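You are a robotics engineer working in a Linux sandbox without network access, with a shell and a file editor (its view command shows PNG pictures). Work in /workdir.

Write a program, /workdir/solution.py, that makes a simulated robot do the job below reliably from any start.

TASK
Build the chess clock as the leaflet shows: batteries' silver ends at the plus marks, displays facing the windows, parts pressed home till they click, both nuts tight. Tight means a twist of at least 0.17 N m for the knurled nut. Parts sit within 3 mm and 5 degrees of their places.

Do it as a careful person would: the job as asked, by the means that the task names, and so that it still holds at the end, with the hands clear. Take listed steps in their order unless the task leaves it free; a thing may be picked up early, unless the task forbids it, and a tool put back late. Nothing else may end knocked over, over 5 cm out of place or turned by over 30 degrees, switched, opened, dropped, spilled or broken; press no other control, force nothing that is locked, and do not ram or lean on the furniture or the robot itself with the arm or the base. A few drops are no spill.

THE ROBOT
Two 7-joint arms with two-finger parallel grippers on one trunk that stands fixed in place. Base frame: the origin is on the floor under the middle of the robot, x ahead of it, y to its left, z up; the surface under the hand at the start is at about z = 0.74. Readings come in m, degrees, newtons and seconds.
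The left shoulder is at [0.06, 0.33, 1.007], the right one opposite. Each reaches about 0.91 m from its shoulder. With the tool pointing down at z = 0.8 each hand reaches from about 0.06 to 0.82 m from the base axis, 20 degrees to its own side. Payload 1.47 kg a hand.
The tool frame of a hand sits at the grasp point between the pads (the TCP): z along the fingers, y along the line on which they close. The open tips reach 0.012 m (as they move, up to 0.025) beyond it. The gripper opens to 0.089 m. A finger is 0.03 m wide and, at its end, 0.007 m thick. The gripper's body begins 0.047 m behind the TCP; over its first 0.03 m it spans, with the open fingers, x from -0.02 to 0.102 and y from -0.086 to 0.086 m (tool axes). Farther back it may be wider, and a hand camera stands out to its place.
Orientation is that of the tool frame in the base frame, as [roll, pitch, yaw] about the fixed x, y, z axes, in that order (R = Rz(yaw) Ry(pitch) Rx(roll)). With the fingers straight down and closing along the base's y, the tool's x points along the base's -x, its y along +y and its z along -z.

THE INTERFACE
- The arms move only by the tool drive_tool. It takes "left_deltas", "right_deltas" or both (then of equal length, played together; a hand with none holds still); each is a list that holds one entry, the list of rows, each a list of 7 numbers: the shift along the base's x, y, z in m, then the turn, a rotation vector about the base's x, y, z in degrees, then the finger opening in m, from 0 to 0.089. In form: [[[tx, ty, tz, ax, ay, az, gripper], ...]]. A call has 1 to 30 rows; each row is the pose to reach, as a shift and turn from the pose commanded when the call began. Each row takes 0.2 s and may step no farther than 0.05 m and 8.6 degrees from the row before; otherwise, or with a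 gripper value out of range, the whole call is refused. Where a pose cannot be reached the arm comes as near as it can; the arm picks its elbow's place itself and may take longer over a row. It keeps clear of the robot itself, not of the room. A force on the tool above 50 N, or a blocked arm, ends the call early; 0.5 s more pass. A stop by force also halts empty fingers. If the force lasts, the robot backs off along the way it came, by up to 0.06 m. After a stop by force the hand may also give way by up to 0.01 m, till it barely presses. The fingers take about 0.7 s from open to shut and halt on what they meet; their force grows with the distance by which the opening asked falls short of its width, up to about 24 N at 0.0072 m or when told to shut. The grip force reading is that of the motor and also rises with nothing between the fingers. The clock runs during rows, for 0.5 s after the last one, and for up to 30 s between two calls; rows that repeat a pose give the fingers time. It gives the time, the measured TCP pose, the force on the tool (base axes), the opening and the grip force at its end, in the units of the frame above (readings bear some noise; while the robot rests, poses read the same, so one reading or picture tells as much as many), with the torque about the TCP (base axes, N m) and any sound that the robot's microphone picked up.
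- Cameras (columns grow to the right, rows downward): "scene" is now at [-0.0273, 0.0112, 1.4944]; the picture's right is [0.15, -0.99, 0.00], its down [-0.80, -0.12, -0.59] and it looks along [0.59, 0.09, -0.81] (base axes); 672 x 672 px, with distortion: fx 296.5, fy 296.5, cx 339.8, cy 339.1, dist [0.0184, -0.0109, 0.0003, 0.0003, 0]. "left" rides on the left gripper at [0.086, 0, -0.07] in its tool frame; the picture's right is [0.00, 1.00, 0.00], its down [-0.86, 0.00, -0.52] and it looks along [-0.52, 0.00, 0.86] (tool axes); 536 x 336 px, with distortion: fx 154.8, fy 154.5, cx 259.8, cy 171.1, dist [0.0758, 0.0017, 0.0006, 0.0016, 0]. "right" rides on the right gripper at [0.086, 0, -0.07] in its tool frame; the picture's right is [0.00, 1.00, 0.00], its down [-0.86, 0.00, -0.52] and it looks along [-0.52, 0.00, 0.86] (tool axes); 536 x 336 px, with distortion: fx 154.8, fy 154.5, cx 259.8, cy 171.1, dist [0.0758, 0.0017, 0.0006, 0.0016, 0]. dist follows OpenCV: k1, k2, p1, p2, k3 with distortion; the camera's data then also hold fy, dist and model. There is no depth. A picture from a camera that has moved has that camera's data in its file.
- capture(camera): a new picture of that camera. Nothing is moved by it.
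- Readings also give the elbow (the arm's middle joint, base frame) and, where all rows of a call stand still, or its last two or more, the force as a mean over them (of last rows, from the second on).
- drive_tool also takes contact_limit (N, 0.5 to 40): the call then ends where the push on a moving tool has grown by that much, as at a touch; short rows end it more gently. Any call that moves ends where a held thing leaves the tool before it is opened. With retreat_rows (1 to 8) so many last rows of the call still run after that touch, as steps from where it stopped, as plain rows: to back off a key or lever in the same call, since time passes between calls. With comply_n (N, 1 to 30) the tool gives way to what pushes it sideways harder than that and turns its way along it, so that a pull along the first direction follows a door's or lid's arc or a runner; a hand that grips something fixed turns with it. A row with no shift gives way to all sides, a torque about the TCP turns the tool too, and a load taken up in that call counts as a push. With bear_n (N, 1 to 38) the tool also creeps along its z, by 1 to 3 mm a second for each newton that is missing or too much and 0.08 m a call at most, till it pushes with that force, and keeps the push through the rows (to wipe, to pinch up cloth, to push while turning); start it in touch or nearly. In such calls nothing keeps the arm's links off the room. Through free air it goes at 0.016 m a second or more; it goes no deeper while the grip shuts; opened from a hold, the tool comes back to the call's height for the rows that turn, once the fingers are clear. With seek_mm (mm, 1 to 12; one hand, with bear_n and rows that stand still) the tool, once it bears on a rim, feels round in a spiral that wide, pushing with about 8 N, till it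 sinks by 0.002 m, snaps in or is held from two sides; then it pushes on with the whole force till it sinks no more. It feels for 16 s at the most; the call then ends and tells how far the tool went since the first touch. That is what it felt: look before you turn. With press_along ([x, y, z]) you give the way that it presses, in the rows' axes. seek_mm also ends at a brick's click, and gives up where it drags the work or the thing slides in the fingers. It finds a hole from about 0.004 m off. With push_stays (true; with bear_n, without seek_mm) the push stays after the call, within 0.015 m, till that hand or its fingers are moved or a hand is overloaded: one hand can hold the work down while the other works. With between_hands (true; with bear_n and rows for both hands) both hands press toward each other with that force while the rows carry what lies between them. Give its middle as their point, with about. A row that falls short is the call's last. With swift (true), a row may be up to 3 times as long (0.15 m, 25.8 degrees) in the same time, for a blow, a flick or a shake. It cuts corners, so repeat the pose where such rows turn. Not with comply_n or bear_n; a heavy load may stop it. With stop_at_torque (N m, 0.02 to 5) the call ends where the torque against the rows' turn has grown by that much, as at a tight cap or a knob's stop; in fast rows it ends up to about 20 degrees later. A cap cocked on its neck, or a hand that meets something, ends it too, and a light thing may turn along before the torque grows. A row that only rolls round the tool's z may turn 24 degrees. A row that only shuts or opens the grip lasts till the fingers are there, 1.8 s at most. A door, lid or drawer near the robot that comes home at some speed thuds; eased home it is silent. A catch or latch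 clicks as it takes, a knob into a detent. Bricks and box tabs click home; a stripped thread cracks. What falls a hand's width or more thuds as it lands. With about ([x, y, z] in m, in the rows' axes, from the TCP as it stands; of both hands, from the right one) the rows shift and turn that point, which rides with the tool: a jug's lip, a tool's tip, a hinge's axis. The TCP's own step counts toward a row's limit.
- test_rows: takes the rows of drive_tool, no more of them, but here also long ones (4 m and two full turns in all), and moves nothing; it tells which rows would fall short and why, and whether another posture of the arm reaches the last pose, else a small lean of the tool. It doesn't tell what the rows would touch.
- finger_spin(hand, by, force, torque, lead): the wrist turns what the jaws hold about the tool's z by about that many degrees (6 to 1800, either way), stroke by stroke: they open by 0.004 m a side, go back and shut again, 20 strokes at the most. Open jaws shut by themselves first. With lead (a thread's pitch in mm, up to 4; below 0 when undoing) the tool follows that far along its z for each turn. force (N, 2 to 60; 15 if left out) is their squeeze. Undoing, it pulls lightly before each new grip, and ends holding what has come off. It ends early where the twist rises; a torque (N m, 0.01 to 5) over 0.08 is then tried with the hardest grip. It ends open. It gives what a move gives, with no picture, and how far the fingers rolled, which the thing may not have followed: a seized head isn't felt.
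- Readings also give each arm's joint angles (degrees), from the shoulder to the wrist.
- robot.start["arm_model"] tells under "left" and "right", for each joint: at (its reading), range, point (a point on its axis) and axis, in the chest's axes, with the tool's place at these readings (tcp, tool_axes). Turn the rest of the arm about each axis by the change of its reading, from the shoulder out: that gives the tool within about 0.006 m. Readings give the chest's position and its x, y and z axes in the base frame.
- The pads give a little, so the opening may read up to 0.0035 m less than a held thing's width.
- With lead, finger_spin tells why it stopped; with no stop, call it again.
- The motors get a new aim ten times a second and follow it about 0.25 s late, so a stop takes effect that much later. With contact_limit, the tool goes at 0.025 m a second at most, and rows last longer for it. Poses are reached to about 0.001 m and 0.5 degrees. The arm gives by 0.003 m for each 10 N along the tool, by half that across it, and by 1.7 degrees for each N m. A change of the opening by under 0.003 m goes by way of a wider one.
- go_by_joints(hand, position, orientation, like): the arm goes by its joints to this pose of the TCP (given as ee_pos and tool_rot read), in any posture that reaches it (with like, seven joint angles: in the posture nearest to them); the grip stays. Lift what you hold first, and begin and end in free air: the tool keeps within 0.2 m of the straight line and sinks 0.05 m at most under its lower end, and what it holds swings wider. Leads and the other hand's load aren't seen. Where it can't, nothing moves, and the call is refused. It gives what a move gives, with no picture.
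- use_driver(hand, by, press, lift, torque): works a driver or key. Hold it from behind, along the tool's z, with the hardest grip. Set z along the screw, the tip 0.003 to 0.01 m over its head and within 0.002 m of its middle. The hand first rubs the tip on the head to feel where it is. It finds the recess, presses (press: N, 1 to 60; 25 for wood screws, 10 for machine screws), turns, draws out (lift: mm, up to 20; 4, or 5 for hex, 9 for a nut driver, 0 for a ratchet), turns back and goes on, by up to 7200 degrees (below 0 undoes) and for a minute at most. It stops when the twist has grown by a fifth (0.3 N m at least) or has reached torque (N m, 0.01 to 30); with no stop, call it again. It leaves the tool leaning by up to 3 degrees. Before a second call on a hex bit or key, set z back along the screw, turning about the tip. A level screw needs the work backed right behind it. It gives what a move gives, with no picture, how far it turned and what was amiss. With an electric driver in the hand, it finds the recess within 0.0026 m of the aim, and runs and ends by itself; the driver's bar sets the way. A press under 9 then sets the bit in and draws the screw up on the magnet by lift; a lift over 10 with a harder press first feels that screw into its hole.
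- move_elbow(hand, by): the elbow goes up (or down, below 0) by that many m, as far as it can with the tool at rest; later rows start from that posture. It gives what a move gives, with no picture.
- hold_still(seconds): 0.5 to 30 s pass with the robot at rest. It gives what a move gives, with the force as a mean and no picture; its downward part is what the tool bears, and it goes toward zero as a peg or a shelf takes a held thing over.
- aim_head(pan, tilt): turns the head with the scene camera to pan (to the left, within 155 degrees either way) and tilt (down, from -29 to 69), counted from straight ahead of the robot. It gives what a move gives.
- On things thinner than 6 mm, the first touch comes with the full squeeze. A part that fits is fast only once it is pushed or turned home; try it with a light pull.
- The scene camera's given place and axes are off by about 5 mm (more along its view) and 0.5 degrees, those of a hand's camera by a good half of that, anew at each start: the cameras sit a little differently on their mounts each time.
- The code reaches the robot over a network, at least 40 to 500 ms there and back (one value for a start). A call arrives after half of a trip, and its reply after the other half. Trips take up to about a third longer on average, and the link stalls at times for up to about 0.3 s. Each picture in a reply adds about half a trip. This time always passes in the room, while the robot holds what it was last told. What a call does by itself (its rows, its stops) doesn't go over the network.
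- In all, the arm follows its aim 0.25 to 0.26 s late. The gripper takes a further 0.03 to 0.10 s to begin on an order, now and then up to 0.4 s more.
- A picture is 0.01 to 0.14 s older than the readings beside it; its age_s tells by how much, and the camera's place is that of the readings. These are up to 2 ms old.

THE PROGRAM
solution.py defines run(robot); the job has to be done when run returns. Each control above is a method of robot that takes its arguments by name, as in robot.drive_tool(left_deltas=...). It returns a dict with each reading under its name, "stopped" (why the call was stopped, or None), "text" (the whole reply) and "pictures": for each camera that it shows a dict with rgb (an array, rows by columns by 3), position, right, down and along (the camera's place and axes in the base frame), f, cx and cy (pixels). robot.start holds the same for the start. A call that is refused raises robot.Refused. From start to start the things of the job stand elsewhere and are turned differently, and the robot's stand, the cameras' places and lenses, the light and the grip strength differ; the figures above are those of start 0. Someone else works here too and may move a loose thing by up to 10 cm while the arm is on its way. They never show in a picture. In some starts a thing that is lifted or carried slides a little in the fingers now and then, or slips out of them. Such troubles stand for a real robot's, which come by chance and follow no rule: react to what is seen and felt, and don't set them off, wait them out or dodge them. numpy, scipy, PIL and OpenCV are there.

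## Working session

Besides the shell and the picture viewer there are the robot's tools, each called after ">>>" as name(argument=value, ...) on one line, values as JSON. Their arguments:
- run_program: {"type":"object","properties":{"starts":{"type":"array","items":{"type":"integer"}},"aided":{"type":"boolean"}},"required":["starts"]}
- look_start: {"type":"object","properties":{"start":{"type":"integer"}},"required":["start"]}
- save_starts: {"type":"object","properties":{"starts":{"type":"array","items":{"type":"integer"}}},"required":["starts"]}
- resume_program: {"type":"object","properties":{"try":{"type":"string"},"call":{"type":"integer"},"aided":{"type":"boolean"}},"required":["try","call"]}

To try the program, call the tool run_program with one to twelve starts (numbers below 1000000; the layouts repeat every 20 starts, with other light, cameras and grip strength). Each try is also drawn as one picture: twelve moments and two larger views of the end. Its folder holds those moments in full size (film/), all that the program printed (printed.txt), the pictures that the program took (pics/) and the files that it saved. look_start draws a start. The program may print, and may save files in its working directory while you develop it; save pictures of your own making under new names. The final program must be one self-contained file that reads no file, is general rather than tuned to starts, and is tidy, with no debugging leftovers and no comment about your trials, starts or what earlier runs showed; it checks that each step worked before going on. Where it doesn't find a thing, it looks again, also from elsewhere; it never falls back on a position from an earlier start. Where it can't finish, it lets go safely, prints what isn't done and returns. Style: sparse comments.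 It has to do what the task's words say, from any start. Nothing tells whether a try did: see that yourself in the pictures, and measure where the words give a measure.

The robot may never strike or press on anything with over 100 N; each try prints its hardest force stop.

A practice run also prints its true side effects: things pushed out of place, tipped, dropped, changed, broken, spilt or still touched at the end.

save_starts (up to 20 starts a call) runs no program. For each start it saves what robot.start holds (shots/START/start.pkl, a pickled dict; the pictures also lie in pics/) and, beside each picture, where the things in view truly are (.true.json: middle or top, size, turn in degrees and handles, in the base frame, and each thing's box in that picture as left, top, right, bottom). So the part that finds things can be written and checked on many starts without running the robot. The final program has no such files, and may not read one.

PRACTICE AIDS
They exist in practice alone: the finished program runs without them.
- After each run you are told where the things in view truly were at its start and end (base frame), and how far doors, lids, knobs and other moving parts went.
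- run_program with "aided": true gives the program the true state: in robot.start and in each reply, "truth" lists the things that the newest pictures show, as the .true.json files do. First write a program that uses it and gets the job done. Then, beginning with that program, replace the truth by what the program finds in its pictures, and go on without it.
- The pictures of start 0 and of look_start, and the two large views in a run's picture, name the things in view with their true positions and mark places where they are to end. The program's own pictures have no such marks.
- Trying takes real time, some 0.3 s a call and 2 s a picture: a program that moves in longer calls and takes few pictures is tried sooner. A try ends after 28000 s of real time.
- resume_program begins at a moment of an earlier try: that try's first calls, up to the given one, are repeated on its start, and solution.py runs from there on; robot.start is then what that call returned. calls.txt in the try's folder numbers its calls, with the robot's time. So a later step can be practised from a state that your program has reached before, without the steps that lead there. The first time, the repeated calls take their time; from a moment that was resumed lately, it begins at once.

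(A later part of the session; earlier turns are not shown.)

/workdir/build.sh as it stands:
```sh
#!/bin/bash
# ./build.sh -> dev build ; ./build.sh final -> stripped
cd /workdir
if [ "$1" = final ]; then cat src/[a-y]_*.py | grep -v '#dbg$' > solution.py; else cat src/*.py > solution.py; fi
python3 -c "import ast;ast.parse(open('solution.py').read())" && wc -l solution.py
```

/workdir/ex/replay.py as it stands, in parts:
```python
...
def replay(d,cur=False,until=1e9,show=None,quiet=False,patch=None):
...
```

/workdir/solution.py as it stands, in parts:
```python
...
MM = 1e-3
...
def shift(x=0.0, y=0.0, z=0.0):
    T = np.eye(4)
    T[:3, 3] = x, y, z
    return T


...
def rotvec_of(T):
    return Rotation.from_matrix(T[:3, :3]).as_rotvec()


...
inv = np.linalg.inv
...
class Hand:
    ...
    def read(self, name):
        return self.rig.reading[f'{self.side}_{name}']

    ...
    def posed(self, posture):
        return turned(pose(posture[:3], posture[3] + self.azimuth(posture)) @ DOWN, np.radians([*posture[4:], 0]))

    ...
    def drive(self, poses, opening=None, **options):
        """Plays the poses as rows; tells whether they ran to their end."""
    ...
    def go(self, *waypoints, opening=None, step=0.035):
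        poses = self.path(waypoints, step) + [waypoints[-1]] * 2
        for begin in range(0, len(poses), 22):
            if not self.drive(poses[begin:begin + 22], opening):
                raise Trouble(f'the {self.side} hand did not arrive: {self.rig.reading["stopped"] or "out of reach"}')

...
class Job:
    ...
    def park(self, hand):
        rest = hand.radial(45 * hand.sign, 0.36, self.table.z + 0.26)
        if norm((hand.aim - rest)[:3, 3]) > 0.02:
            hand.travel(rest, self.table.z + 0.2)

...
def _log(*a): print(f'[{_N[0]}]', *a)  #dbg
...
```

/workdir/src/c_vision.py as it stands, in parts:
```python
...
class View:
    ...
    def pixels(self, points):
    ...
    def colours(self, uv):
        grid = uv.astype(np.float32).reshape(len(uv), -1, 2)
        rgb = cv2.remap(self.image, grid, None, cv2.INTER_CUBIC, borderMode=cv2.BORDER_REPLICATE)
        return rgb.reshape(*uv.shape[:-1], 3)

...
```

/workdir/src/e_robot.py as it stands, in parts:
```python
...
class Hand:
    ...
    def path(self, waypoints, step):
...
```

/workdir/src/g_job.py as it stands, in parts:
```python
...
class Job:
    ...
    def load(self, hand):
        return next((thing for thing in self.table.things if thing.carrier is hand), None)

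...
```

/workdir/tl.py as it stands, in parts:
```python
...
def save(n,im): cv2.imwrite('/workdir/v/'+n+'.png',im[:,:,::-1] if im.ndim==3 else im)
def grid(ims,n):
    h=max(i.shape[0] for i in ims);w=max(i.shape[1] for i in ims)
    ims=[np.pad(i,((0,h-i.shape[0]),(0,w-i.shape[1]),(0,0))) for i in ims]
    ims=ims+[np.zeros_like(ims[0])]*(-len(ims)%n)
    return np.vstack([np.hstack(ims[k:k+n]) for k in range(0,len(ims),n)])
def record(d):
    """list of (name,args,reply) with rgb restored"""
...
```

View /workdir/start0/pics/000_scene.png

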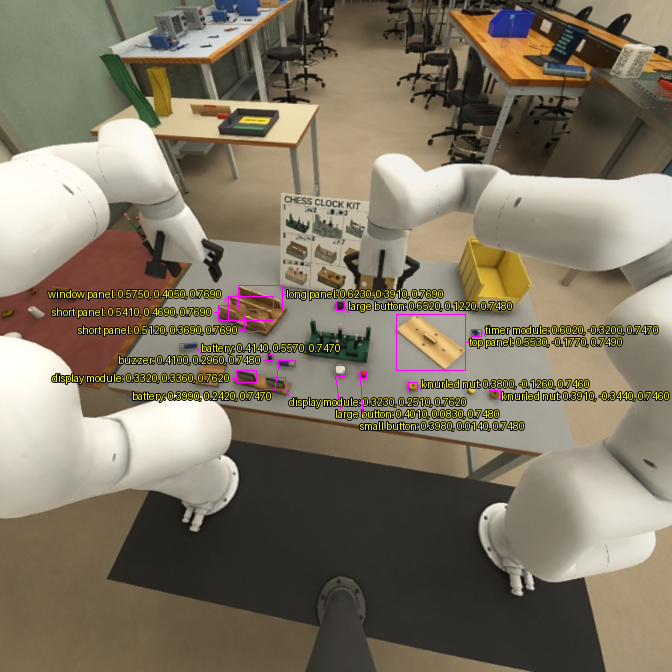

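```bash
cd /workdir && export OMP_NUM_THREADS=1 && python3 ex/shows.py keep/010/010_start15 'hold|shown' 0 165 5 300; cat ex/drift.py; python3 ex/drift.py keep/010/010_start15 right 54 130
```

```text
import sys;sys.path[:0]=['/workdir']
import tl,numpy as np
from scipy.spatial.transform import Rotation as R
np.set_printoptions(precision=1,suppress=True,linewidth=200)
rec=tl.record(sys.argv[1]);h=sys.argv[2];lo,hi=map(int,sys.argv[3:5])
c=np.array(rec[0][2][h+'_ee_pos']);t=0
for i,(n,a,o) in enumerate(rec):
    if n=='drive_tool' and h+'_deltas' in a:
        r=np.array(a[h+'_deltas'][0]);c=c+r[-1,:3];p=np.array(o[h+'_ee_pos'])
        if o['stopped'] or 'bear_n' in a:c=p.copy()
        if lo<=i<=hi:print(i,len(r),round(o['t']-t,1),r[-1,:3]*1e3,r[-1,3:6],'err',(p-c)*1e3,[k for k in a if 'delt' not in k],bool(o['stopped']))
    elif n=='capture' and h in o['pictures'] and lo<=i<=hi:
        q=o['pictures'][h];x=-.8556*q['down']-.5176*q['along'];z=-.5176*q['down']+.8556*q['along']
        print(i,'   pic',(q['position']-.086*x+.07*z-c)*1e3)
    t=o.get('t',t)
56 18 4.6 [ 298.5  155.4 -167.5] [-0.  0. 75.] err [-1.9  0.9  0.3] [] False
57    pic [-1.4  0.  -0.1]
58 5 1.8 [ -0.2  -0.2 -35. ] [-0.  -0.   0.4] err [-1.1 -0.6  0.2] [] False
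59 7 1.9 [  0.   0. -25.] [-0.  0.  0.] err [ 0.1 -0.1 -0.4] ['contact_limit'] False
60 2 1.4 [0. 0. 0.] [-0.  0.  0.] err [ 0.1 -0.1 -0.4] [] False
61 10 2.5 [ 0.  0. 85.] [-0.  0.  0.] err [-1.3  0.7 -0.6] [] False
62    pic [-0.6  0.1 -0.8]
63 19 4.5 [-192.8  369.4  167.5] [  0.    0.  -30.4] err [ 0.4  4.  -0.8] [] False
66 7 1.9 [ -0.  160.    3.8] [0. 0. 0.] err [ 2.   1.6 -2.5] [] False
68 6 1.9 [0. 0. 0.] [  0.   0. -30.] err [ 0.6  0.1 -0.2] [] False
70 6 1.8 [0. 0. 0.] [  0.  -0. -30.] err [-0.3  0.5 -1.1] [] False
72 6 2.3 [   0. -120.    0.] [-0.  0. -0.] err [0.1 1.2 1. ] [] False
75 16 3.8 [  65.    -6.6 -171.8] [ 0.  -0.  93.4] err [ 0.5 -3.7 -1.8] [] False
76    pic [ 1.2 -4.1 -2.1]
77 8 2.9 [ -0.1   0.  -64. ] [-0.   0.  -0.1] err [ 0.6 -0.8 -1.3] [] False
78    pic [ 1.4 -1.7 -1.8]
79 7 2.1 [-0.6  0.8 -8.7] [ 0.  -0.1  0.2] err [0. 0. 0.] ['contact_limit'] True
80 3 2.4 [0. 0. 0.] [-0.  0. -0.] err [0. 0. 0.] ['bear_n', 'seek_mm', 'press_along'] True
81 8 2.2 [0. 0. 0.] [ 0.  0. -0.] err [0. 0. 0.] ['bear_n', 'press_along'] False
82    pic [ 0.8 -0.9 -0.5]
83 2 2.1 [0. 0. 0.] [-0.  0.  0.] err [-0.2 -0.1  0. ] [] False
84 9 2.3 [ 0.  0. 80.] [-0.  0.  0.] err [-0.3  2.6 -6.2] [] False
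85    pic [ 0.5  2.1 -7. ]
86 12 4.0 [-112.1  -78.3  -30.1] [13.  -8.7 48.7] err [ 0.9  0.6 -7. ] [] False
87    pic [ 1.7  0.  -7.2]
88 5 1.9 [  0.2  -0.3 -35. ] [-0.   0.   0.6] err [ 0.2  1.7 -6.6] [] False
89 7 2.0 [  0.   0. -25.] [-0.  0.  0.] err [0. 0. 0.] ['contact_limit'] True
90 5 1.9 [  0.    0.  101.4] [-0. -0.  0.] err [ 2.6 -0.1  1.6] [] False
91 6 1.7 [ -0.4   0.1 -35.6] [-0.  -0.1  0.2] err [ 0.3 -0.4  1.3] [] False
92    pic [ 1. -1.  1.]
93 5 1.9 [ -0.3   0.  -35. ] [ 0.   0.  -0.5] err [-1.  -0.9 -0. ] [] False
94 7 1.9 [  0.   0. -25.] [-0.  0. -0.] err [ 0.5 -0.2 -1.1] ['contact_limit'] False
95 2 1.2 [0. 0. 0.] [-0.  0. -0.] err [ 0.5 -0.2 -1.1] [] False
96 10 2.5 [ 0.  0. 85.] [-0.  0. -0.] err [-0.8  0.6  0.3] [] False
97    pic [-0. -0. -0.]
98 8 2.4 [113.3  40.6  -1.1] [-0.   0.   6.8] err [ 0.6 -1.4 -0.9] [] False
99    pic [ 1.3 -2.  -1.1]
100 8 2.9 [  0.3  -0.2 -64. ] [-0.  0.  0.] err [-0.3  0.6  0.1] [] False
101    pic [ 0.3 -0.2 -0.1]
102 6 2.1 [ 0.1 -0.2 -9.6] [ 0.1 -0.   0.1] err [0. 0. 0.] ['contact_limit'] True
103 3 5.2 [0. 0. 0.] [-0.  0. -0.] err [0. 0. 0.] ['bear_n', 'seek_mm', 'press_along'] True
104 8 2.2 [0. 0. 0.] [-0.  0. -0.] err [0. 0. 0.] ['bear_n', 'press_along'] False
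105    pic [ 0.8 -0.6 -0.3]
106 2 2.1 [0. 0. 0.] [ 0. -0. -0.] err [-0.1 -0.1  0. ] [] False
107 9 2.3 [ 0.  0. 80.] [ 0. -0. -0.] err [ 1.  -1.1 -6.6] [] False
108    pic [ 1.6 -1.6 -6.8]
109 22 6.1 [-159.7   59.6  -36.2] [  -0.1    0.4 -140. ] err [-1.3 -1.3 -6.4] [] False
110 2 0.9 [0. 0. 0.] [-0. -0.  0.] err [-1.2 -1.4 -6.4] [] False
111    pic [-0.5 -2.5 -6.8]
112 5 1.8 [ -0.3  -0.2 -35. ] [0. 0. 0.] err [-0.7 -1.4 -6.6] [] False
113 7 2.0 [  0.   0. -25.] [-0.  0.  0.] err [0. 0. 0.] ['contact_limit'] True
114 5 1.9 [  0.    0.  100.9] [-0. -0. -0.] err [ 0.2  0.7 -0.7] [] False
115 6 1.7 [ -0.7   0.4 -39.6] [ 0.2 -0.1 -0.3] err [ 0.7 -2.6 -0.4] [] False
116    pic [ 1.2 -3.8 -0.9]
117 5 1.9 [ -0.  -0. -35.] [-0.  0.  0.] err [-0.6 -2.2 -0.5] [] False
118 7 1.9 [  0.   0. -25.] [-0.  0.  0.] err [-0.7 -0.6 -0.3] ['contact_limit'] False
119 2 1.2 [0. 0. 0.] [-0.  0.  0.] err [-0.7 -0.7 -0.3] [] False
120 10 2.5 [ 0.  0. 85.] [-0.  0.  0.] err [ 0.6  1.1 -0.2] [] False
121    pic [ 1.1 -0.  -0.7]
122 22 5.1 [188.4  -3.4  -0.3] [ -0.   -0.  140.3] err [-0.7 -0.6 -2.4] [] False
123 1 0.8 [0. 0. 0.] [-0. -0.  0.] err [-0.6 -0.7 -2. ] [] False
124    pic [-0.1 -1.  -2.4]
125 7 2.6 [ -0.3   2.5 -57.3] [-0.  -0.   0.1] err [-0.1 -1.2 -0.1] [] False
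126    pic [ 0.6 -1.8 -0.5]
127 9 2.7 [ -0.1   1.4 -15.9] [-0.3 -0.1  0.3] err [0. 0. 0.] ['contact_limit'] True
128 8 2.2 [0. 0. 0.] [ 0. -0. -0.] err [0. 0. 0.] ['bear_n', 'press_along'] False
129    pic [ 0.7 -0.5 -0.8]
130 2 1.6 [0. 0. 0.] [-0.  0. -0.] err [-0.1 -0.1  0.1] [] False
```

View /workdir/v/a.png

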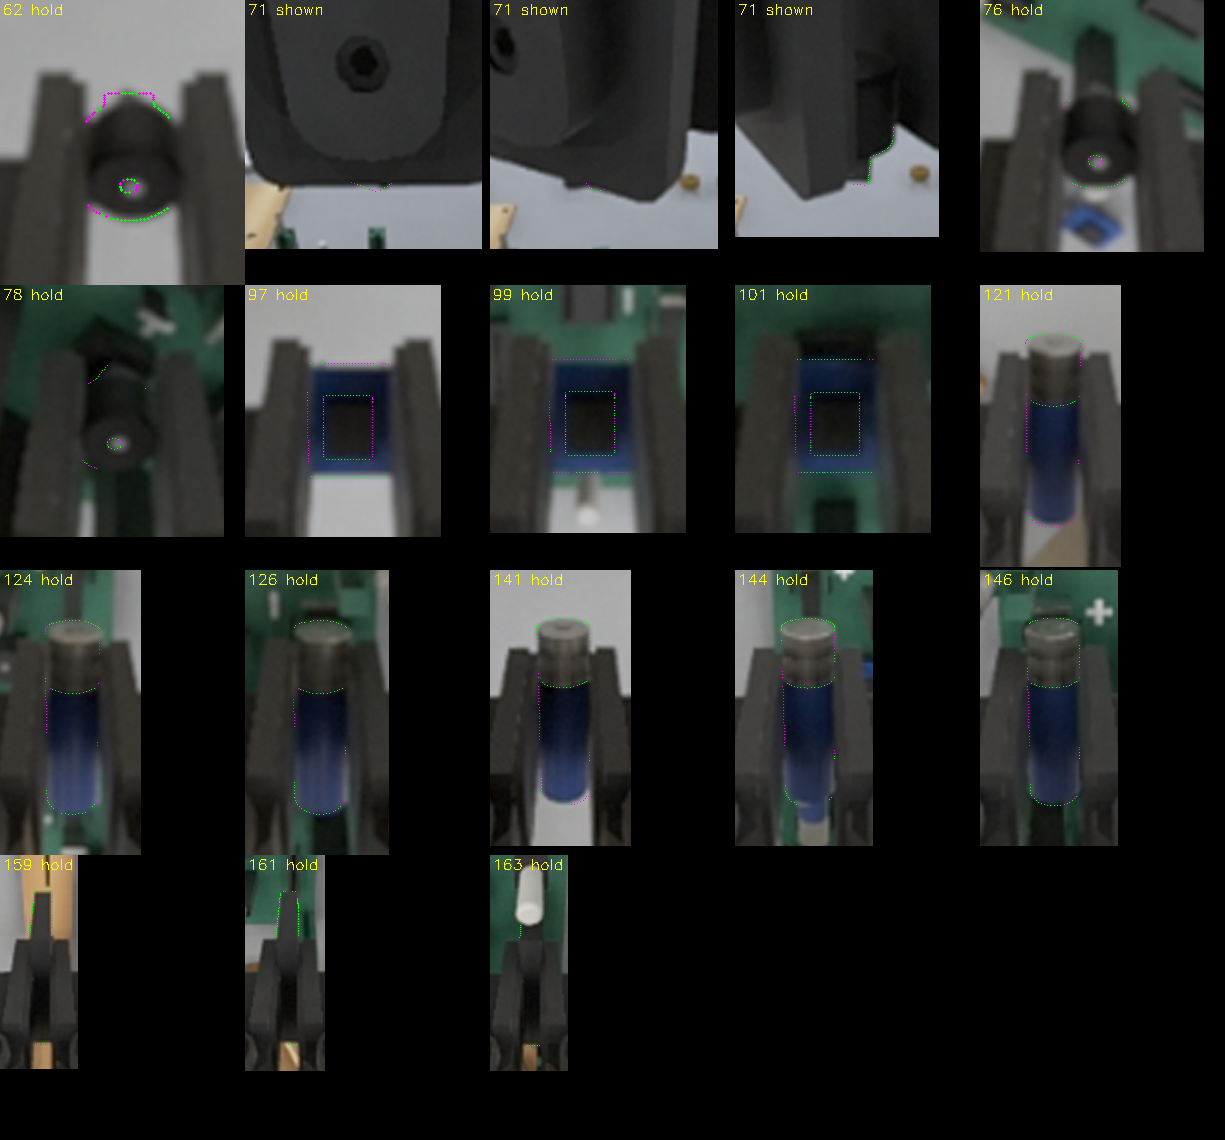

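```bash
cd /workdir && W=200 ./lg keep/010/010_start8 'option\|  view\|track\|orient\|found\|looked\|shown\|hold\|hover' | sed -n 6,42p; echo; grep -h "plus\|snap" keep/010/010_start0/log.txt | cut -c1-130
```

```text
[55] PLAN buzzer 2.57 ('right', 0.031, array([ 0.3867, -0.4071, 0.7724, 178.2183, 0. , 0. ]), '0.00 0.00 32.48 -0.00 -180.00 -0.00')
 [59] r {'cl': 5} F[-1.1, 0.4, 0.1] w0.0309 
[60] gripped buzzer 0.015 [-0.1869 0.1031 0.532 ] [0.9, 0.4, -0.5]
 [80] r {'cl': 3} F[0.4, 0.4, -0.2] w0.015 ST7 touch
[80] touch 0.30 0.08 5.08 -0.01 -0.10 -0.09
 [81] r {'bear_n': 12, 'seek_mm': 2} F[0.0, -1.1, 0.3] w0.015 went: [-0.0001, -0.0004, -0.0007] | heard: snap | ST3 sank =meas
[81] seek -0.15 -0.68 0.17 0.24 0.17 -0.09
 [82] r {'bear_n': 15} F[-7.7, -4.0, 15.9] w0.015 
[82] press -0.10 -0.71 0.17 0.35 0.25 -0.19
[86] PLAN timer 6.02 ('right', 0.032, array([ 0.6893, -0.3033, 0.7743, 129.7952, -11.8492, -10.7516]), '-9.48 0.00 33.02 0.00 164.00 0.00')
 [91] r {'cl': 5} F[-0.5, -1.2, 2.5] w0.0319 
[92] gripped timer 0.0158 [ 1.405 0.7899 -4.7417] [-0.2, 0.1, 4.4]
 [95] r {} F[0.0, -0.5, 0.6] w0.0 ST1 the held thing left the tool =meas
TROUBLE the right hand did not arrive: ST1 the held thing left the tool =meas
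Traceback (most recent call last):
 File "solution.py", line 1220, in run
 try: _run(_Recorder(robot)) #dbg
 ~~~~^^^^^^^^^^^^^^^^^^
 File "solution.py", line 1183, in run
 Job(robot).build()
 ~~~~~~~~~~~~~~~~^^
 File "solution.py", line 1172, in build
 self.fit_part(name, pose(np.array(at) * MM, yaw))
 ~~~~~~~~~~~~~^^^^^^^^^^^^^^^^^^^^^^^^^^^^^^^^^^^^
 File "solution.py", line 1155, in fit_part
 grasp = Planner(self.table, thing).best(self.hands, thing.pose, self.seats(thing, seat), **leans)
 File "solution.py", line 860, in best
 grasp = self.picking(hand, source, tool)
 File "solution.py", line 845, in picking
 cost = self.cost(hand, source @ gripping, opening, 0.1) + abs(askew) / 2 + 0.008 / play
 ~~~~~~~^~~~~~~~~~
ValueError: matmul: Input operand 0 does not have enough dimensions (has 0, gufunc core with signature (n?,k),(k,m?)->(n?,m?) requires 1)


   [99] drive_ r {'bear_n': 12, 'seek_mm': 2} F[0.8, 0.6, 0.3] w0.0162 the right tool went since the first touch: [0.0, -0.0014, -
[104] plus [ 0.13 -0.21 -0.04  0.11  0.1    nan  0.04  0.08  0.13  0.1   0.1   0.09]
[110] plus [  nan -0.31 -0.5  -0.39 -0.33   nan -0.31 -0.28 -0.21 -0.16 -0.25 -0.25]
   [125] drive_ l {'bear_n': 15} F[-7.5, 8.3, 15.0] w0.014 heard: snap
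   [161] drive_ l {'bear_n': 12, 'seek_mm': 2} F[0.6, -0.5, -3.4] w0.0067 the left tool went since the first touch: [-0.0006, 0.00
```

```bash
cd /workdir && export OMP_NUM_THREADS=1 && cat > ex/t_plus.py <<'E'
import sys;sys.path[:0]=['/workdir','/workdir/ex']
import tl,numpy as np,cv2,replay
G,job=replay.replay('keep/010/010_start15',until=35,quiet=True)
ims=[]
for v,T in job.board_views[:12]:
    y,x=np.meshgrid(np.arange(95,-95,-.33),np.arange(22,2,-.33))
    P=G['carry'](T,np.stack([x,y,0*x+10.2],-1)*1e-3)
    ims.append(np.clip(v.colours(v.pixels(P))*1.5,0,255).astype(np.uint8))
tl.save('a',tl.grid(ims,2))
E
python3 ex/t_plus.py
```

```text
(no output)
```

View /workdir/v/a.png

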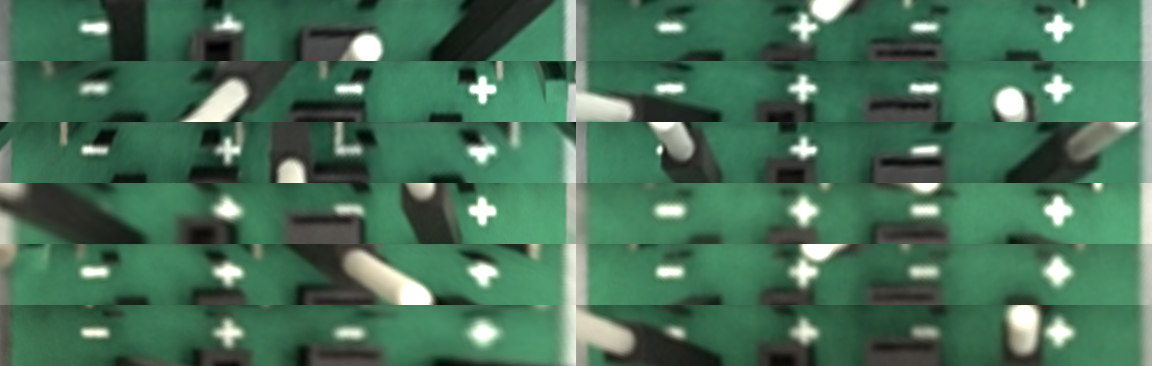

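```bash
cd /workdir && export OMP_NUM_THREADS=1 && python3 - <<'E'
import tl,numpy as np,cv2,glob
rec=tl.record('keep/010/010_start8')
for i in range(90,96):
    n,a,o=rec[i];print(i,n,o.get('t'),o.get('right_ee_pos'),o.get('right_width'),o.get('right_grip_force'),o.get('stopped'))
print(rec[95][2]['text'][-700:])
print(rec[93][2].keys())
ims=[rec[i][2]['pictures']['right']['rgb'] for i in (89,94) if 'right' in rec[i][2]['pictures']]
f=sorted(glob.glob('keep/010/010_start8/film/*'))[-1];im=cv2.imread(f)[:,:,::-1];print(im.shape)
tl.save('a',tl.grid(ims+[cv2.resize(im,(536,int(536*im.shape[0]/im.shape[1])))],3))
E
```

```text
90 drive_tool 231.0 [0.6909, -0.3034, 0.7913] 0.0319 0.1 None
91 drive_tool 233.2 [0.6908, -0.3039, 0.7678] 0.0319 0.1 None
92 drive_tool 234.5 [0.6908, -0.3034, 0.7686] 0.0158 26.8 None
93 drive_tool 237.3 [0.6911, -0.304, 0.8506] 0.0 22.3 None
94 capture None None None None None
95 drive_tool 238.7 [0.6911, -0.3042, 0.851] 0.0 21.9 stopped in row 1 (right hand): the held thing left the tool; the commanded pose is now the measured one
int angles: [22.0, -41.9, -52.3, 131.4, -32.6, 79.3, 29.8]
left_elbow: [-0.0828, 0.4302, 1.2462]
right_ee_pos: [0.6911, -0.3042, 0.851]
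right_tool_rot: [-180.0, -15.9, -47.7]
right_ft_force: [0.0, -0.5, 0.6]
right_ft_torque: [-0.02, -0.01, -0.01]
right_width: 0.0
right_grip_force: 21.9
right_joint angles: [-121.8, -64.3, 104.8, 92.6, 58.0, 60.7, 22.3]
right_elbow: [0.2433, -0.1291, 1.1237]
right joints allow a turn about the tool's z of: [150.0, -240.0]
chest position: [-0.0, 0.0001, 1.0068]
chest axes: [[1.0, 0.0, 0.0001], [0.0, 1.0, 0.0], [-0.0001, 0.0, 1.0]]
head pan, tilt: [-0.1, 52.0]
stopped in row 1 (right hand): the held thing left the tool; the commanded pose is now the measured one
dict_keys(['stopped', 'text', 't', 'left_ee_pos', 'left_tool_rot', 'left_ft_force', 'left_mean force', 'left_ft_torque', 'left_width', 'left_grip_force', 'left_joint angles', 'left_elbow', 'right_ee_pos', 'right_tool_rot', 'right_ft_force', 'right_mean force', 'right_ft_torque', 'right_width', 'right_grip_force', 'right_joint angles', 'right_elbow', "right joints allow a turn about the tool's z of", 'chest position', 'chest axes', 'head pan, tilt', 'truth', 'pictures'])
(400, 640, 3)
```

View /workdir/v/a.png

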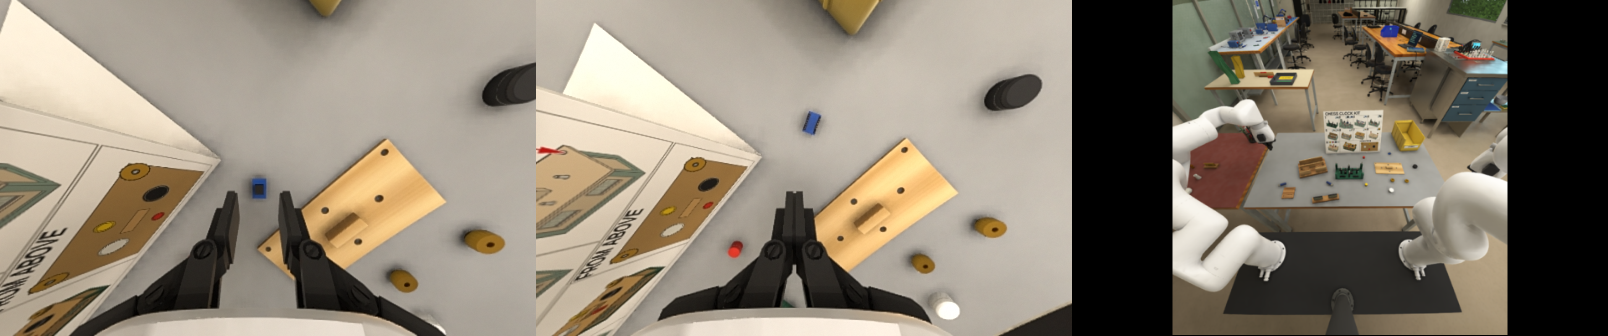

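```bash
cd /workdir
cat > ex/x_settle.py <<'E'

def _exp(self):
    rng = np.random.default_rng(1)
    for hand in self.hands: self.park(hand)
    def err(h, tag):
        E = h.pose; _log(f'{h.side[0]} {tag:8s}', ((E - h.aim)[:3, 3] / MM).round(1), np.degrees(rotvec_of(E @ inv(h.aim))).round(2), h.read('elbow'), h.read('joint angles'))
    for hand in self.hands:
        for k in range(8):
            far = hand.posed(np.array([rng.uniform(.35, .55), hand.sign * rng.uniform(.25, .45), .92, rng.uniform(120, 240), 0, 0]))
            hand.go(far)
            goal = hand.posed(np.array([rng.uniform(.42, .52), rng.uniform(-.1, .1), .92, rng.uniform(90, 270), 0, 0]))
            hand.go(goal); err(hand, 'ARRIVE')
            m = k % 4
            for j in range(4):
                if m == 0: hand.drive([goal] * 6); err(hand, 'still')
                if m == 1: hand.drive([shift(z=z * MM) @ goal for z in (.3, 0, .3, 0, .3, 0)]); err(hand, 'dither')
                if m == 2: hand.drive([shift(z=z * MM) @ goal for z in (3, 0, 3, 0, 3, 0)]); err(hand, 'dither3')
                if m == 3: hand.drive([shift(z=-z * MM) @ hand.aim for z in (1, 2, 3, 4, 5)]); err(hand, 'slow')
            for j in range(3):
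                hand.drive([shift(z=-z * MM) @ hand.aim for z in (2, 4, 6, 8, 10)], contact_limit=5); err(hand, 'cl')
        self.park(hand)
Job.build = _exp
E
./build.sh && cat ex/x_settle.py >> solution.py
```

```text
1222 solution.py
```

>>> run_program(starts=[15], aided=true)

```text
start 15: the program ran to its end; ended at 311 s after 151 calls; force stops 0; side effects: none; picture: runs/011_start15/film.png
truly, at the start (base frame, m): window panel middle [0.489, 0.19, 0.769], turned -72.0 degrees; long panel middle [0.536, 0.206, 0.769], turned -72.0 degrees; short panel middle [0.425, 0.224, 0.769], turned -72.0 degrees; short panel middle [0.458, 0.125, 0.769], turned -72.0 degrees; top panel middle [0.609, -0.201, 0.749], turned 89.0 degrees; timer module middle [0.372, -0.103, 0.747], turned 82.0 degrees; buzzer middle [0.613, -0.429, 0.748], turned -3.0 degrees; battery middle [0.535, 0.38, 0.747], turned 109.0 degrees; display module middle [0.344, 0.166, 0.762], turned -88.0 degrees; battery middle [0.326, -0.002, 0.747], turned -51.0 degrees; display module middle [0.347, 0.08, 0.762], turned -88.0 degrees; knurled nut middle [0.351, -0.343, 0.746], turned 161.0 degrees; knurled nut middle [0.305, -0.345, 0.746], turned 9.0 degrees; large button middle [0.619, -0.341, 0.748], turned 111.0 degrees; large button middle [0.494, -0.354, 0.748], turned -159.0 degrees; small button middle [0.301, -0.185, 0.748], turned 98.0 degrees
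truly, at the end (base frame, m): window panel middle [0.489, 0.19, 0.769], turned -72.0 degrees; long panel middle [0.536, 0.206, 0.769], turned -72.0 degrees; short panel middle [0.425, 0.224, 0.769], turned -72.0 degrees; short panel middle [0.458, 0.125, 0.769], turned -72.0 degrees; top panel middle [0.609, -0.201, 0.749], turned 89.0 degrees; timer module middle [0.372, -0.103, 0.747], turned 82.0 degrees; buzzer middle [0.613, -0.429, 0.748], turned -3.0 degrees; battery middle [0.535, 0.38, 0.747], turned 109.0 degrees; display module middle [0.344, 0.166, 0.762], turned -88.0 degrees; battery middle [0.326, -0.002, 0.747], turned -51.0 degrees; display module middle [0.347, 0.08, 0.762], turned -88.0 degrees; knurled nut middle [0.351, -0.343, 0.746], turned 161.0 degrees; knurled nut middle [0.305, -0.345, 0.746], turned 9.0 degrees; large button middle [0.619, -0.341, 0.748], turned 111.0 degrees; large button middle [0.494, -0.354, 0.748], turned -159.0 degrees; small button middle [0.301, -0.185, 0.748], turned 98.0 degrees
   [150] drive_ r {'contact_limit': 5} F[-0.5, 0.3, -0.5] w0.0888 
[150] r cl       [-0.5  0.  -0.7] [-0.05 -0.13 -0.19] [0.1212, -0.2792, 1.2935] [43.5, 5.2, -5.4, 128.1, 0.5, 46.7, 14.1]
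```

```bash
cd /workdir && grep -v '^   ' runs/011_start15/log.txt | python3 -c "
import sys,re
L=[l for l in sys.stdin]
for k in range(0,len(L),8):
    print(L[k+1].split()[1:3],' '.join(re.sub(' +',' ',re.findall(r'\[[^\]]*\]',l)[1]).replace('[ ','[') for l in L[k:k+8]))
    print('        yaw',[re.findall(r'\[[^\]]*\]',l)[2].strip('[]').split()[2] for l in L[k:k+8]])
"; grep -v '^   ' runs/011_start15/log.txt | sed -n 1,16p | cut -c1-170
```

```text
['l', 'still'] [1.9 -1.3 -2.2] [1.8 -1.2 -2.1] [1.8 -1.2 -2.1] [1.8 -1.2 -2.1] [1.8 -1.2 -2.1] [-0.3 -0.6 -0.6] [0.4 -0.5 -1.2] [-0.3 0.1 -1.7]
        yaw ['-0.15', '-0.15', '-0.15', '-0.15', '-0.15', '-0.05', '-0.05', '-0.05']
['l', 'dither'] [1.7 -0.4 0.1] [0.6 0.4 0.2] [0.2 -0. 0.1] [0.3 -0.1 0. ] [0.2 -0.1 -1.4] [1.1 0.2 -0.2] [-0.1 -0.1 0. ] [0.8 -0.6 -0.3]
        yaw ['0.03', '0.03', '0.03', '0.03', '0.03', '0.03', '0.03', '0.03']
['l', 'dither3'] [1. 2.7 -2.4] [0.5 0.5 -1. ] [0.5 0.8 -0.5] [-0.3 0.6 -0.4] [0.6 0.1 -0.9] [0.7 0.6 -0.1] [-0.5 0.5 -0.6] [-0.5 -0. 0.4]
        yaw ['0.09', '0.09', '0.09', '0.09', '0.09', '0.09', '0.09', '0.09']
['l', 'slow'] [-1. -1.4 -1.3] [0.3 -0.4 0.3] [0.2 0.1 -0.2] [0.5 -0.3 -0.1] [0.3 0.2 -0.6] [0.2 -0.4 -0.3] [0.5 0.7 -0.5] [0.7 -0.7 -0.6]
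        yaw ['0.1', '0.1', '0.1', '0.1', '0.1', '0.1', '0.1', '-0.']
['l', 'still'] [-0.4 -0.2 -1.4] [-0.3 -0.1 -1.2] [-0.3 -0.1 -1.2] [-0.3 -0.1 -1.2] [-0.3 -0.1 -1.2] [0.1 -0. -1.4] [0.3 1.9 -0.4] [0.2 0.2 -0.5]
        yaw ['-0.04', '-0.04', '-0.04', '-0.04', '-0.04', '-0.04', '-0.04', '-0.14']
['l', 'dither'] [-0.9 2.1 -0.5] [0. 0.2 0.4] [0.8 0.3 0.4] [0.8 0.3 0.2] [-0.5 -0.9 0.2] [0.8 -0.2 0.8] [0.3 -0.7 -0.8] [0.3 0.3 0.5]
        yaw ['0.07', '0.07', '0.07', '0.07', '0.07', '0.07', '0.07', '0.07']
['l', 'dither3'] [0.4 1.9 -1.5] [0.5 -0.5 -0.1] [0.1 0.2 0.1] [0.2 0.1 0.1] [0.6 -0.8 0.1] [0.6 -0.9 -0.8] [0.5 0.1 0.3] [1.6 0.4 1.2]
        yaw ['0.11', '0.11', '0.11', '0.11', '0.11', '0.11', '0.21', '0.21']
['l', 'slow'] [1.6 -0.1 0.3] [1.1 1. -0.1] [0.9 -1. -1. ] [0.7 -0.9 0.9] [0.2 0.1 -0.4] [-0.4 0.6 0. ] [0.5 0.7 0. ] [1. 0.6 -0.8]
        yaw ['0.23', '0.23', '0.23', '0.23', '0.23', '0.23', '0.23', '0.23']
['r', 'still'] [-0.2 -0.2 0.1] [-0.3 -0.3 0.1] [-0.3 -0.3 0.1] [-0.3 -0.3 0.1] [-0.3 -0.3 0.1] [0.5 -0.9 0.6] [0.1 0.3 -1.1] [0.2 0.5 0.3]
        yaw ['0.12', '0.22', '0.22', '0.22', '0.22', '0.22', '0.22', '0.22']
['r', 'dither'] [-2. -0.3 0.6] [-0.9 0.5 0.8] [-0.9 -0.6 0.7] [0.1 -0.6 0.7] [0.2 0.6 0.6] [-0.8 -0.6 0. ] [-0.6 0.4 -0.1] [-0.4 0.5 0. ]
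        yaw ['0.', '0.', '0.', '0.', '0.', '0.', '0.', '0.']
['r', 'dither3'] [-1.5 1.9 0.4] [-0.4 -0.1 0.1] [0.4 0.8 -0.3] [-0.7 0.3 0.2] [-0.3 0.3 0.8] [-0.1 0.6 0.3] [0.2 1.5 0.9] [0.4 0.6 0.2]
        yaw ['0.27', '-0.13', '-0.13', '-0.13', '-0.13', '-0.13', '-0.13', '-0.13']
['r', 'slow'] [2. -3.2 0.5] [0. -0.5 -0.4] [0.8 -0.2 -0.4] [-0.4 -0.1 -0.2] [0.3 -0. -0.4] [-1.1 0.9 -0.5] [-0.9 0.7 -0.8] [-0.6 -0. -0.1]
        yaw ['0.32', '0.32', '0.32', '0.32', '0.32', '0.32', '0.32', '0.32']
['r', 'still'] [-0. 0. -1.2] [-0. -0.2 -1.2] [-0. -0.2 -1.2] [-0. -0.2 -1.2] [-0. -0.2 -1.2] [-0.8 0. -0.1] [-1. 0.6 -0.1] [0.2 0. 1. ]
        yaw ['0.09', '0.09', '0.09', '0.09', '0.09', '0.09', '0.09', '0.09']
['r', 'dither'] [-0.9 2.7 1.1] [-0.2 0.7 0.1] [-0.3 0.1 -0.8] [0.7 -0.2 0. ] [0.2 -0.7 -0.3] [-0.2 0.1 0. ] [-0.4 -0.3 -0.8] [0.5 -0.9 -0.6]
        yaw ['0.06', '0.06', '0.06', '0.06', '0.06', '0.06', '0.06', '0.06']
['r', 'dither3'] [1.6 0.2 0.5] [0.2 1.4 0.5] [0.2 0.3 -0.2] [-0.4 0.8 1. ] [-0.1 0.9 -0.1] [-0.5 0.1 -0.2] [0.2 -0.2 -0.2] [0. 0.1 -0.4]
        yaw ['-0.13', '-0.03', '-0.13', '-0.13', '-0.13', '-0.13', '-0.13', '-0.13']
['r', 'slow'] [3.5 0.1 -1.1] [0.4 0. -0.2] [0.5 0.3 -0.2] [0.6 0.1 1. ] [-0.7 0.2 1.9] [-0.9 0.9 0.4] [-0.1 1.2 0.3] [-0.5 0. -0.7]
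        yaw ['-0.19', '-0.19', '-0.19', '-0.19', '-0.19', '-0.19', '-0.19', '-0.19']
[6] l ARRIVE   [ 1.9 -1.3 -2.2] [ 0.06 -0.08 -0.15] [0.2259, 0.2615, 1.2459] [13.8, 28.1, 31.3, 91.8, -15.8, 64.5, -4.0]
[7] l still    [ 1.8 -1.2 -2.1] [ 0.06 -0.08 -0.15] [0.228, 0.2602, 1.244] [13.7, 28.0, 31.3, 91.9, -15.8, 64.5, -4.0]
[8] l still    [ 1.8 -1.2 -2.1] [ 0.06 -0.08 -0.15] [0.228, 0.2602, 1.244] [13.7, 28.0, 31.3, 91.9, -15.8, 64.5, -4.0]
[9] l still    [ 1.8 -1.2 -2.1] [ 0.06 -0.08 -0.15] [0.228, 0.2602, 1.244] [13.7, 28.0, 31.3, 91.9, -15.8, 64.5, -4.0]
[10] l still    [ 1.8 -1.2 -2.1] [ 0.06 -0.08 -0.15] [0.228, 0.2602, 1.244] [13.7, 28.0, 31.3, 91.9, -15.8, 64.5, -4.0]
[11] l cl       [-0.3 -0.6 -0.6] [ 0.06 -0.08 -0.05] [0.2265, 0.2612, 1.2436] [13.7, 28.1, 31.1, 93.2, -16.0, 63.1, -3.7]
[12] l cl       [ 0.4 -0.5 -1.2] [ 0.06 -0.08 -0.05] [0.2311, 0.2612, 1.2397] [13.8, 28.9, 30.8, 93.9, -16.4, 61.8, -3.5]
[13] l cl       [-0.3  0.1 -1.7] [ 0.06 -0.08 -0.05] [0.2306, 0.2579, 1.2406] [13.9, 29.3, 30.6, 95.0, -16.8, 60.3, -3.2]
[15] l ARRIVE   [ 1.7 -0.4  0.1] [0.05 0.09 0.03] [0.1077, 0.2974, 1.2963] [7.2, 1.4, 30.5, 123.6, -0.8, 55.3, 7.4]
[16] l dither   [0.6 0.4 0.2] [0.05 0.09 0.03] [0.1066, 0.2985, 1.298] [7.2, 1.1, 30.5, 123.9, -0.6, 55.3, 7.3]
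[17] l dither   [ 0.2 -0.   0.1] [0.05 0.09 0.03] [0.1066, 0.2985, 1.298] [7.2, 1.0, 30.5, 124.0, -0.6, 55.2, 7.3]
[18] l dither   [ 0.3 -0.1  0. ] [0.05 0.09 0.03] [0.1066, 0.2985, 1.298] [7.2, 1.1, 30.5, 124.0, -0.6, 55.2, 7.3]
[19] l dither   [ 0.2 -0.1 -1.4] [0.05 0.09 0.03] [0.1066, 0.2985, 1.298] [7.2, 1.2, 30.5, 124.1, -0.7, 55.0, 7.4]
[20] l cl       [ 1.1  0.2 -0.2] [0.05 0.09 0.03] [0.1113, 0.2993, 1.295] [7.3, 2.0, 30.4, 124.7, -1.2, 53.6, 7.7]
[21] l cl       [-0.1 -0.1  0. ] [0.05 0.09 0.03] [0.1165, 0.2955, 1.2991] [7.4, 2.9, 30.4, 125.6, -1.8, 52.0, 8.2]
[22] l cl       [ 0.8 -0.6 -0.3] [0.05 0.09 0.03] [0.1235, 0.2942, 1.2957] [7.6, 4.1, 30.4, 126.2, -2.6, 50.4, 8.8]
```

```bash
cd /workdir && for d in runs/007_start4 runs/008_start24; do ls $d; tail -22 $d/solution.py | cut -c1-200; head -50 $d/printed.txt | cut -c1-110; done 2>&1 | head -150
```

```text
pics
printed.txt
solution.py
def run(robot):
    np.set_printoptions(precision=2,suppress=True,linewidth=200)
    L, R = Arm(robot, 'left'), Arm(robot, 'right')
    log={}
    def rec(tag): log.setdefault(tag,[]).append(np.r_[L.p,L.pos,(L.rot*L.R.inv()).as_rotvec(degrees=True),L.o['left_elbow'],L.o['t']])
    R.go([.45,-.3,1.0],tool(-90));R.go([.45,-.25,.95],tool(-90,100));print(R.o['right_joint angles'])
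    L.go([.5,.1,.95],tool(90));L.go([.5,.1,.95],tool(180));L.go([.55,.1,.9],tool(270))
    for ax in range(3):
        for d in [.0001]*20+[-.0001]*20:
            L.go(L.p+np.eye(3)[ax]*d,hold=0);rec(f'ax{ax}')
    for i in range(30): L.go(L.p+[0,0,-.001],hold=0);rec('down')
    rng=np.random.default_rng(0)
    for i in range(12):
        L.go(np.array([.55,.1,.88])+rng.uniform(-.02,.02,3));rec('before')
        L.rows([[*(np.array([1,1,.5])*a*(-1)**k*1e-3),*(np.array([.2,.2,.5])*a*(-1)**k),.089] for k,a in enumerate(np.linspace(2,0,12))]);rec('after')
    for i in range(12):
        L.go(np.array([.55,.1,.88])+rng.uniform(-.02,.02,3));L.go([.55,.1,.87]);L.go([.55,.1,.86],v=.005);rec('repeat')
    pickle.dump(log,open('log.pkl','wb'))
    cam=R.p+R.R.apply([.086,0,-.07])
    for g in (.089,.025,.004):
        L.go(cam+[0,.16,-.04],tool(270),g,hold=5);robot.capture(camera='right');robot.capture(camera='left')
    L.go(cam+[0,.16,-.04],tool(180),hold=3);robot.capture(camera='right')
[-4.3, 28.5, -23.3, 126.8, 75.7, 119.5, -157.3]
SHORT [0.5  0.1  0.95] [0.48 0.27 0.98] ['left hand out of reach, approached as far as the arm can: row 7 (row
SHORT [0.5  0.1  0.95] [0.48 0.27 0.98] ['left hand out of reach, approached as far as the arm can: row 1 (row
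calls.txt
film
film.png
log.pkl
pics
printed.txt
solution.py
def run(robot):
    np.set_printoptions(precision=2,suppress=True,linewidth=200)
    L, R = Arm(robot, 'left'), Arm(robot, 'right')
    log={}
    def rec(tag): log.setdefault(tag,[]).append(np.r_[L.p,L.pos,(L.rot*L.R.inv()).as_rotvec(degrees=True),L.o['left_elbow'],L.o['t']])
    R.go([.45,-.3,1.0],tool(-90));R.go([.45,-.25,.95],tool(-90,100));print(R.o['right_joint angles'])
    L.go([.5,.1,.95],tool(90));L.go([.5,.1,.95],tool(180));L.go([.55,.1,.9],tool(270))
    for ax in range(3):
        for d in [.0001]*20+[-.0001]*20:
            L.go(L.p+np.eye(3)[ax]*d,hold=0);rec(f'ax{ax}')
    for i in range(30): L.go(L.p+[0,0,-.001],hold=0);rec('down')
    rng=np.random.default_rng(0)
    for i in range(12):
        L.go(np.array([.55,.1,.88])+rng.uniform(-.02,.02,3));rec('before')
        L.rows([[*(np.array([1,1,.5])*a*(-1)**k*1e-3),*(np.array([.2,.2,.5])*a*(-1)**k),.089] for k,a in enumerate(np.linspace(2,0,12))]);rec('after')
    for i in range(12):
        L.go(np.array([.55,.1,.88])+rng.uniform(-.02,.02,3));L.go([.55,.1,.87]);L.go([.55,.1,.86],v=.005);rec('repeat')
    pickle.dump(log,open('log.pkl','wb'))
    cam=R.p+R.R.apply([.086,0,-.07])
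    for g in (.089,.025,.004):
        L.go(cam+[0,.16,-.04],tool(270),g,hold=5);robot.capture(camera='right');robot.capture(camera='left')
    L.go(cam+[0,.16,-.04],tool(180),hold=3);robot.capture(camera='right')
[-3.6, 28.5, -24.0, 126.7, 75.5, 119.6, -157.3]
SHORT [0.5  0.1  0.95] [0.46 0.24 0.98] ['left hand out of reach, approached as far as the arm can: row 6 (row
SHORT [0.5  0.1  0.95] [0.46 0.24 0.98] ['left hand out of reach, approached as far as the arm can: row 1 (row
```

```bash
cd /workdir && python3 - <<'E'
import pickle,numpy as np
np.set_printoptions(precision=1,suppress=True,linewidth=250)
L=pickle.load(open('runs/008_start24/log.pkl','rb'))
for k,v in L.items():
    v=np.array(v);print(k)
    if k.startswith('ax'): print(((v[:,3:6]-v[0,:3])*1e3).T[:,:30])
    else: print(((v[:,3:6]-v[:,:3])*1e3).T)
E
```

```text
ax0
[[ 1.1  1.1  1.1  1.1  1.1  1.1  1.1  1.1  1.1  2.3  2.3  2.3  2.3  2.1  2.1  2.1  2.1  2.   3.   3.   2.2  2.2  2.2  2.3  2.3  2.3  1.2  1.3  1.3  1.3]
 [-0.4 -0.4 -0.4 -0.4 -0.4 -0.3 -0.4 -0.4 -0.4  0.1  0.  -1.2 -1.2 -0.1  0.   0.  -0.5 -0.2  0.3  0.2  0.   0.   0.  -0.1 -0.2 -0.2 -0.2 -0.2 -0.2 -0.2]
 [ 0.3  0.4  0.4  0.3  0.3  0.4  0.3  0.4  0.4  0.4  1.3  1.   1.   0.2  0.3  0.3  1.4  1.2  1.1  1.2  0.   0.1  0.1  1.2  1.2  1.2  1.2  1.2  1.2  1.2]]
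ax1
[[ 1.2  0.9  0.9  0.9  0.9  0.1  0.2  0.2  0.2  0.2  0.2  0.2 -0.1 -0.1 -0.1 -0.1 -0.1 -0.1 -0.1  0.   1.1  1.   1.   1.3  1.3  1.3  1.3  1.3  1.3  1.3]
 [-0.2  0.7  0.7  0.7  0.7  0.4  0.3  0.4  0.4  0.4  0.4  0.4  1.5  1.4  1.5  1.5  1.5  1.5  1.5  1.4  1.7  1.7  1.4  0.6  0.7  0.7  0.7  0.6  0.7  0.6]
 [ 0.1  0.4  0.4  0.4  0.4  0.4  0.4  0.4  0.4  0.4  0.4  0.4  0.5  0.4  0.5  0.5  0.5  0.5  0.5  1.2  1.1  1.2  0.1  1.3  1.3  1.3  1.3  1.3  1.3  1.3]]
ax2
[[ 0.3  0.3  0.3  0.3  0.3  0.3  0.3  0.3  0.5  0.5  0.5  0.5  0.5  0.5  0.5  0.5  0.5  0.5  0.5  0.5  0.5  0.5  0.5  0.5  0.5  0.5  0.5  0.5  0.5  1.4]
 [-0.4 -0.4 -0.4 -0.4 -0.4 -0.4 -0.4 -0.4 -0.4 -0.4 -0.4 -0.4 -0.4 -0.4 -0.4 -0.4 -0.4 -0.4 -0.4 -0.4 -0.4 -0.4 -0.4 -0.4 -0.4 -0.4 -0.4 -0.4 -0.4 -0.2]
 [ 1.3  1.3  1.2  1.3  1.3  1.3  1.3  1.2  2.3  2.3  2.2  2.2  2.3  2.2  2.2  2.2  2.2  2.2  2.3  2.3  2.3  2.2  2.3  2.3  2.2  2.2  2.2  2.2  2.2  1. ]]
down
[[ 0.1  0.4  0.4  0.6  0.7  0.8  0.8  0.9  0.9  0.8  0.9  0.3  0.3  0.5  0.4  1.4  1.4  0.2  0.3  0.5  0.6  0.4  0.8  0.7  0.8  0.6  0.7  0.8  0.7  0.7]
 [ 0.6  0.6 -0.1  0.3  0.2 -0.7 -0.6 -0.6 -0.6 -0.6 -0.4 -0.4 -0.5  0.1  0.4  0.7  0.4  0.1  0.3 -0.2  0.  -0.1 -1.3 -1.1 -1.  -0.1  0.   0.1 -0.1 -0.2]
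 [ 1.   0.9  1.   0.6  0.5  0.6  0.6  0.3  0.7  0.6  0.4  0.2  0.4  0.8  0.5  0.4  0.3  0.5  0.3  0.9  1.1  0.8  0.9  0.9  2.   1.5  0.3  0.5  0.6  0.5]]
before
[[ 0.7  0.2  0.8 -1.2  0.8  0.8  0.4 -0.2 -0.1  0.3 -0.4  1. ]
 [-0.1 -1.7  0.2 -1.  -0.7 -1.9 -0.8  0.1 -0.6  0.6 -0.4 -0.3]
 [ 0.3  0.6  0.5  1.1  1.6  0.3  0.3  0.2 -0.3  0.3 -0.2  1.8]]
after
[[ 0.5  1.   0.8  1.2  0.9  0.6  1.1  0.6  0.7  0.6  0.6  0.3]
 [-1.2  0.1 -0.3  0.2 -0.1 -0.6 -0.9 -0.2 -0.2 -1.2 -0.3 -0.7]
 [ 0.4  0.7  1.3  1.   0.4 -0.1  0.8  0.2  1.5  0.2  1.2  0.8]]
repeat
[[-0.5  0.7  0.7  0.7  1.   1.   0.9  0.1  0.5  0.7  0.2  0.2]
 [ 0.  -0.2 -0.3 -0.2  0.6  0.2 -0.2  0.  -0.7 -0.2 -0.6  0.7]
 [ 0.4  1.1  0.6  0.6  0.5  0.7  1.1  0.8  1.1  0.3  0.7  1.3]]
```

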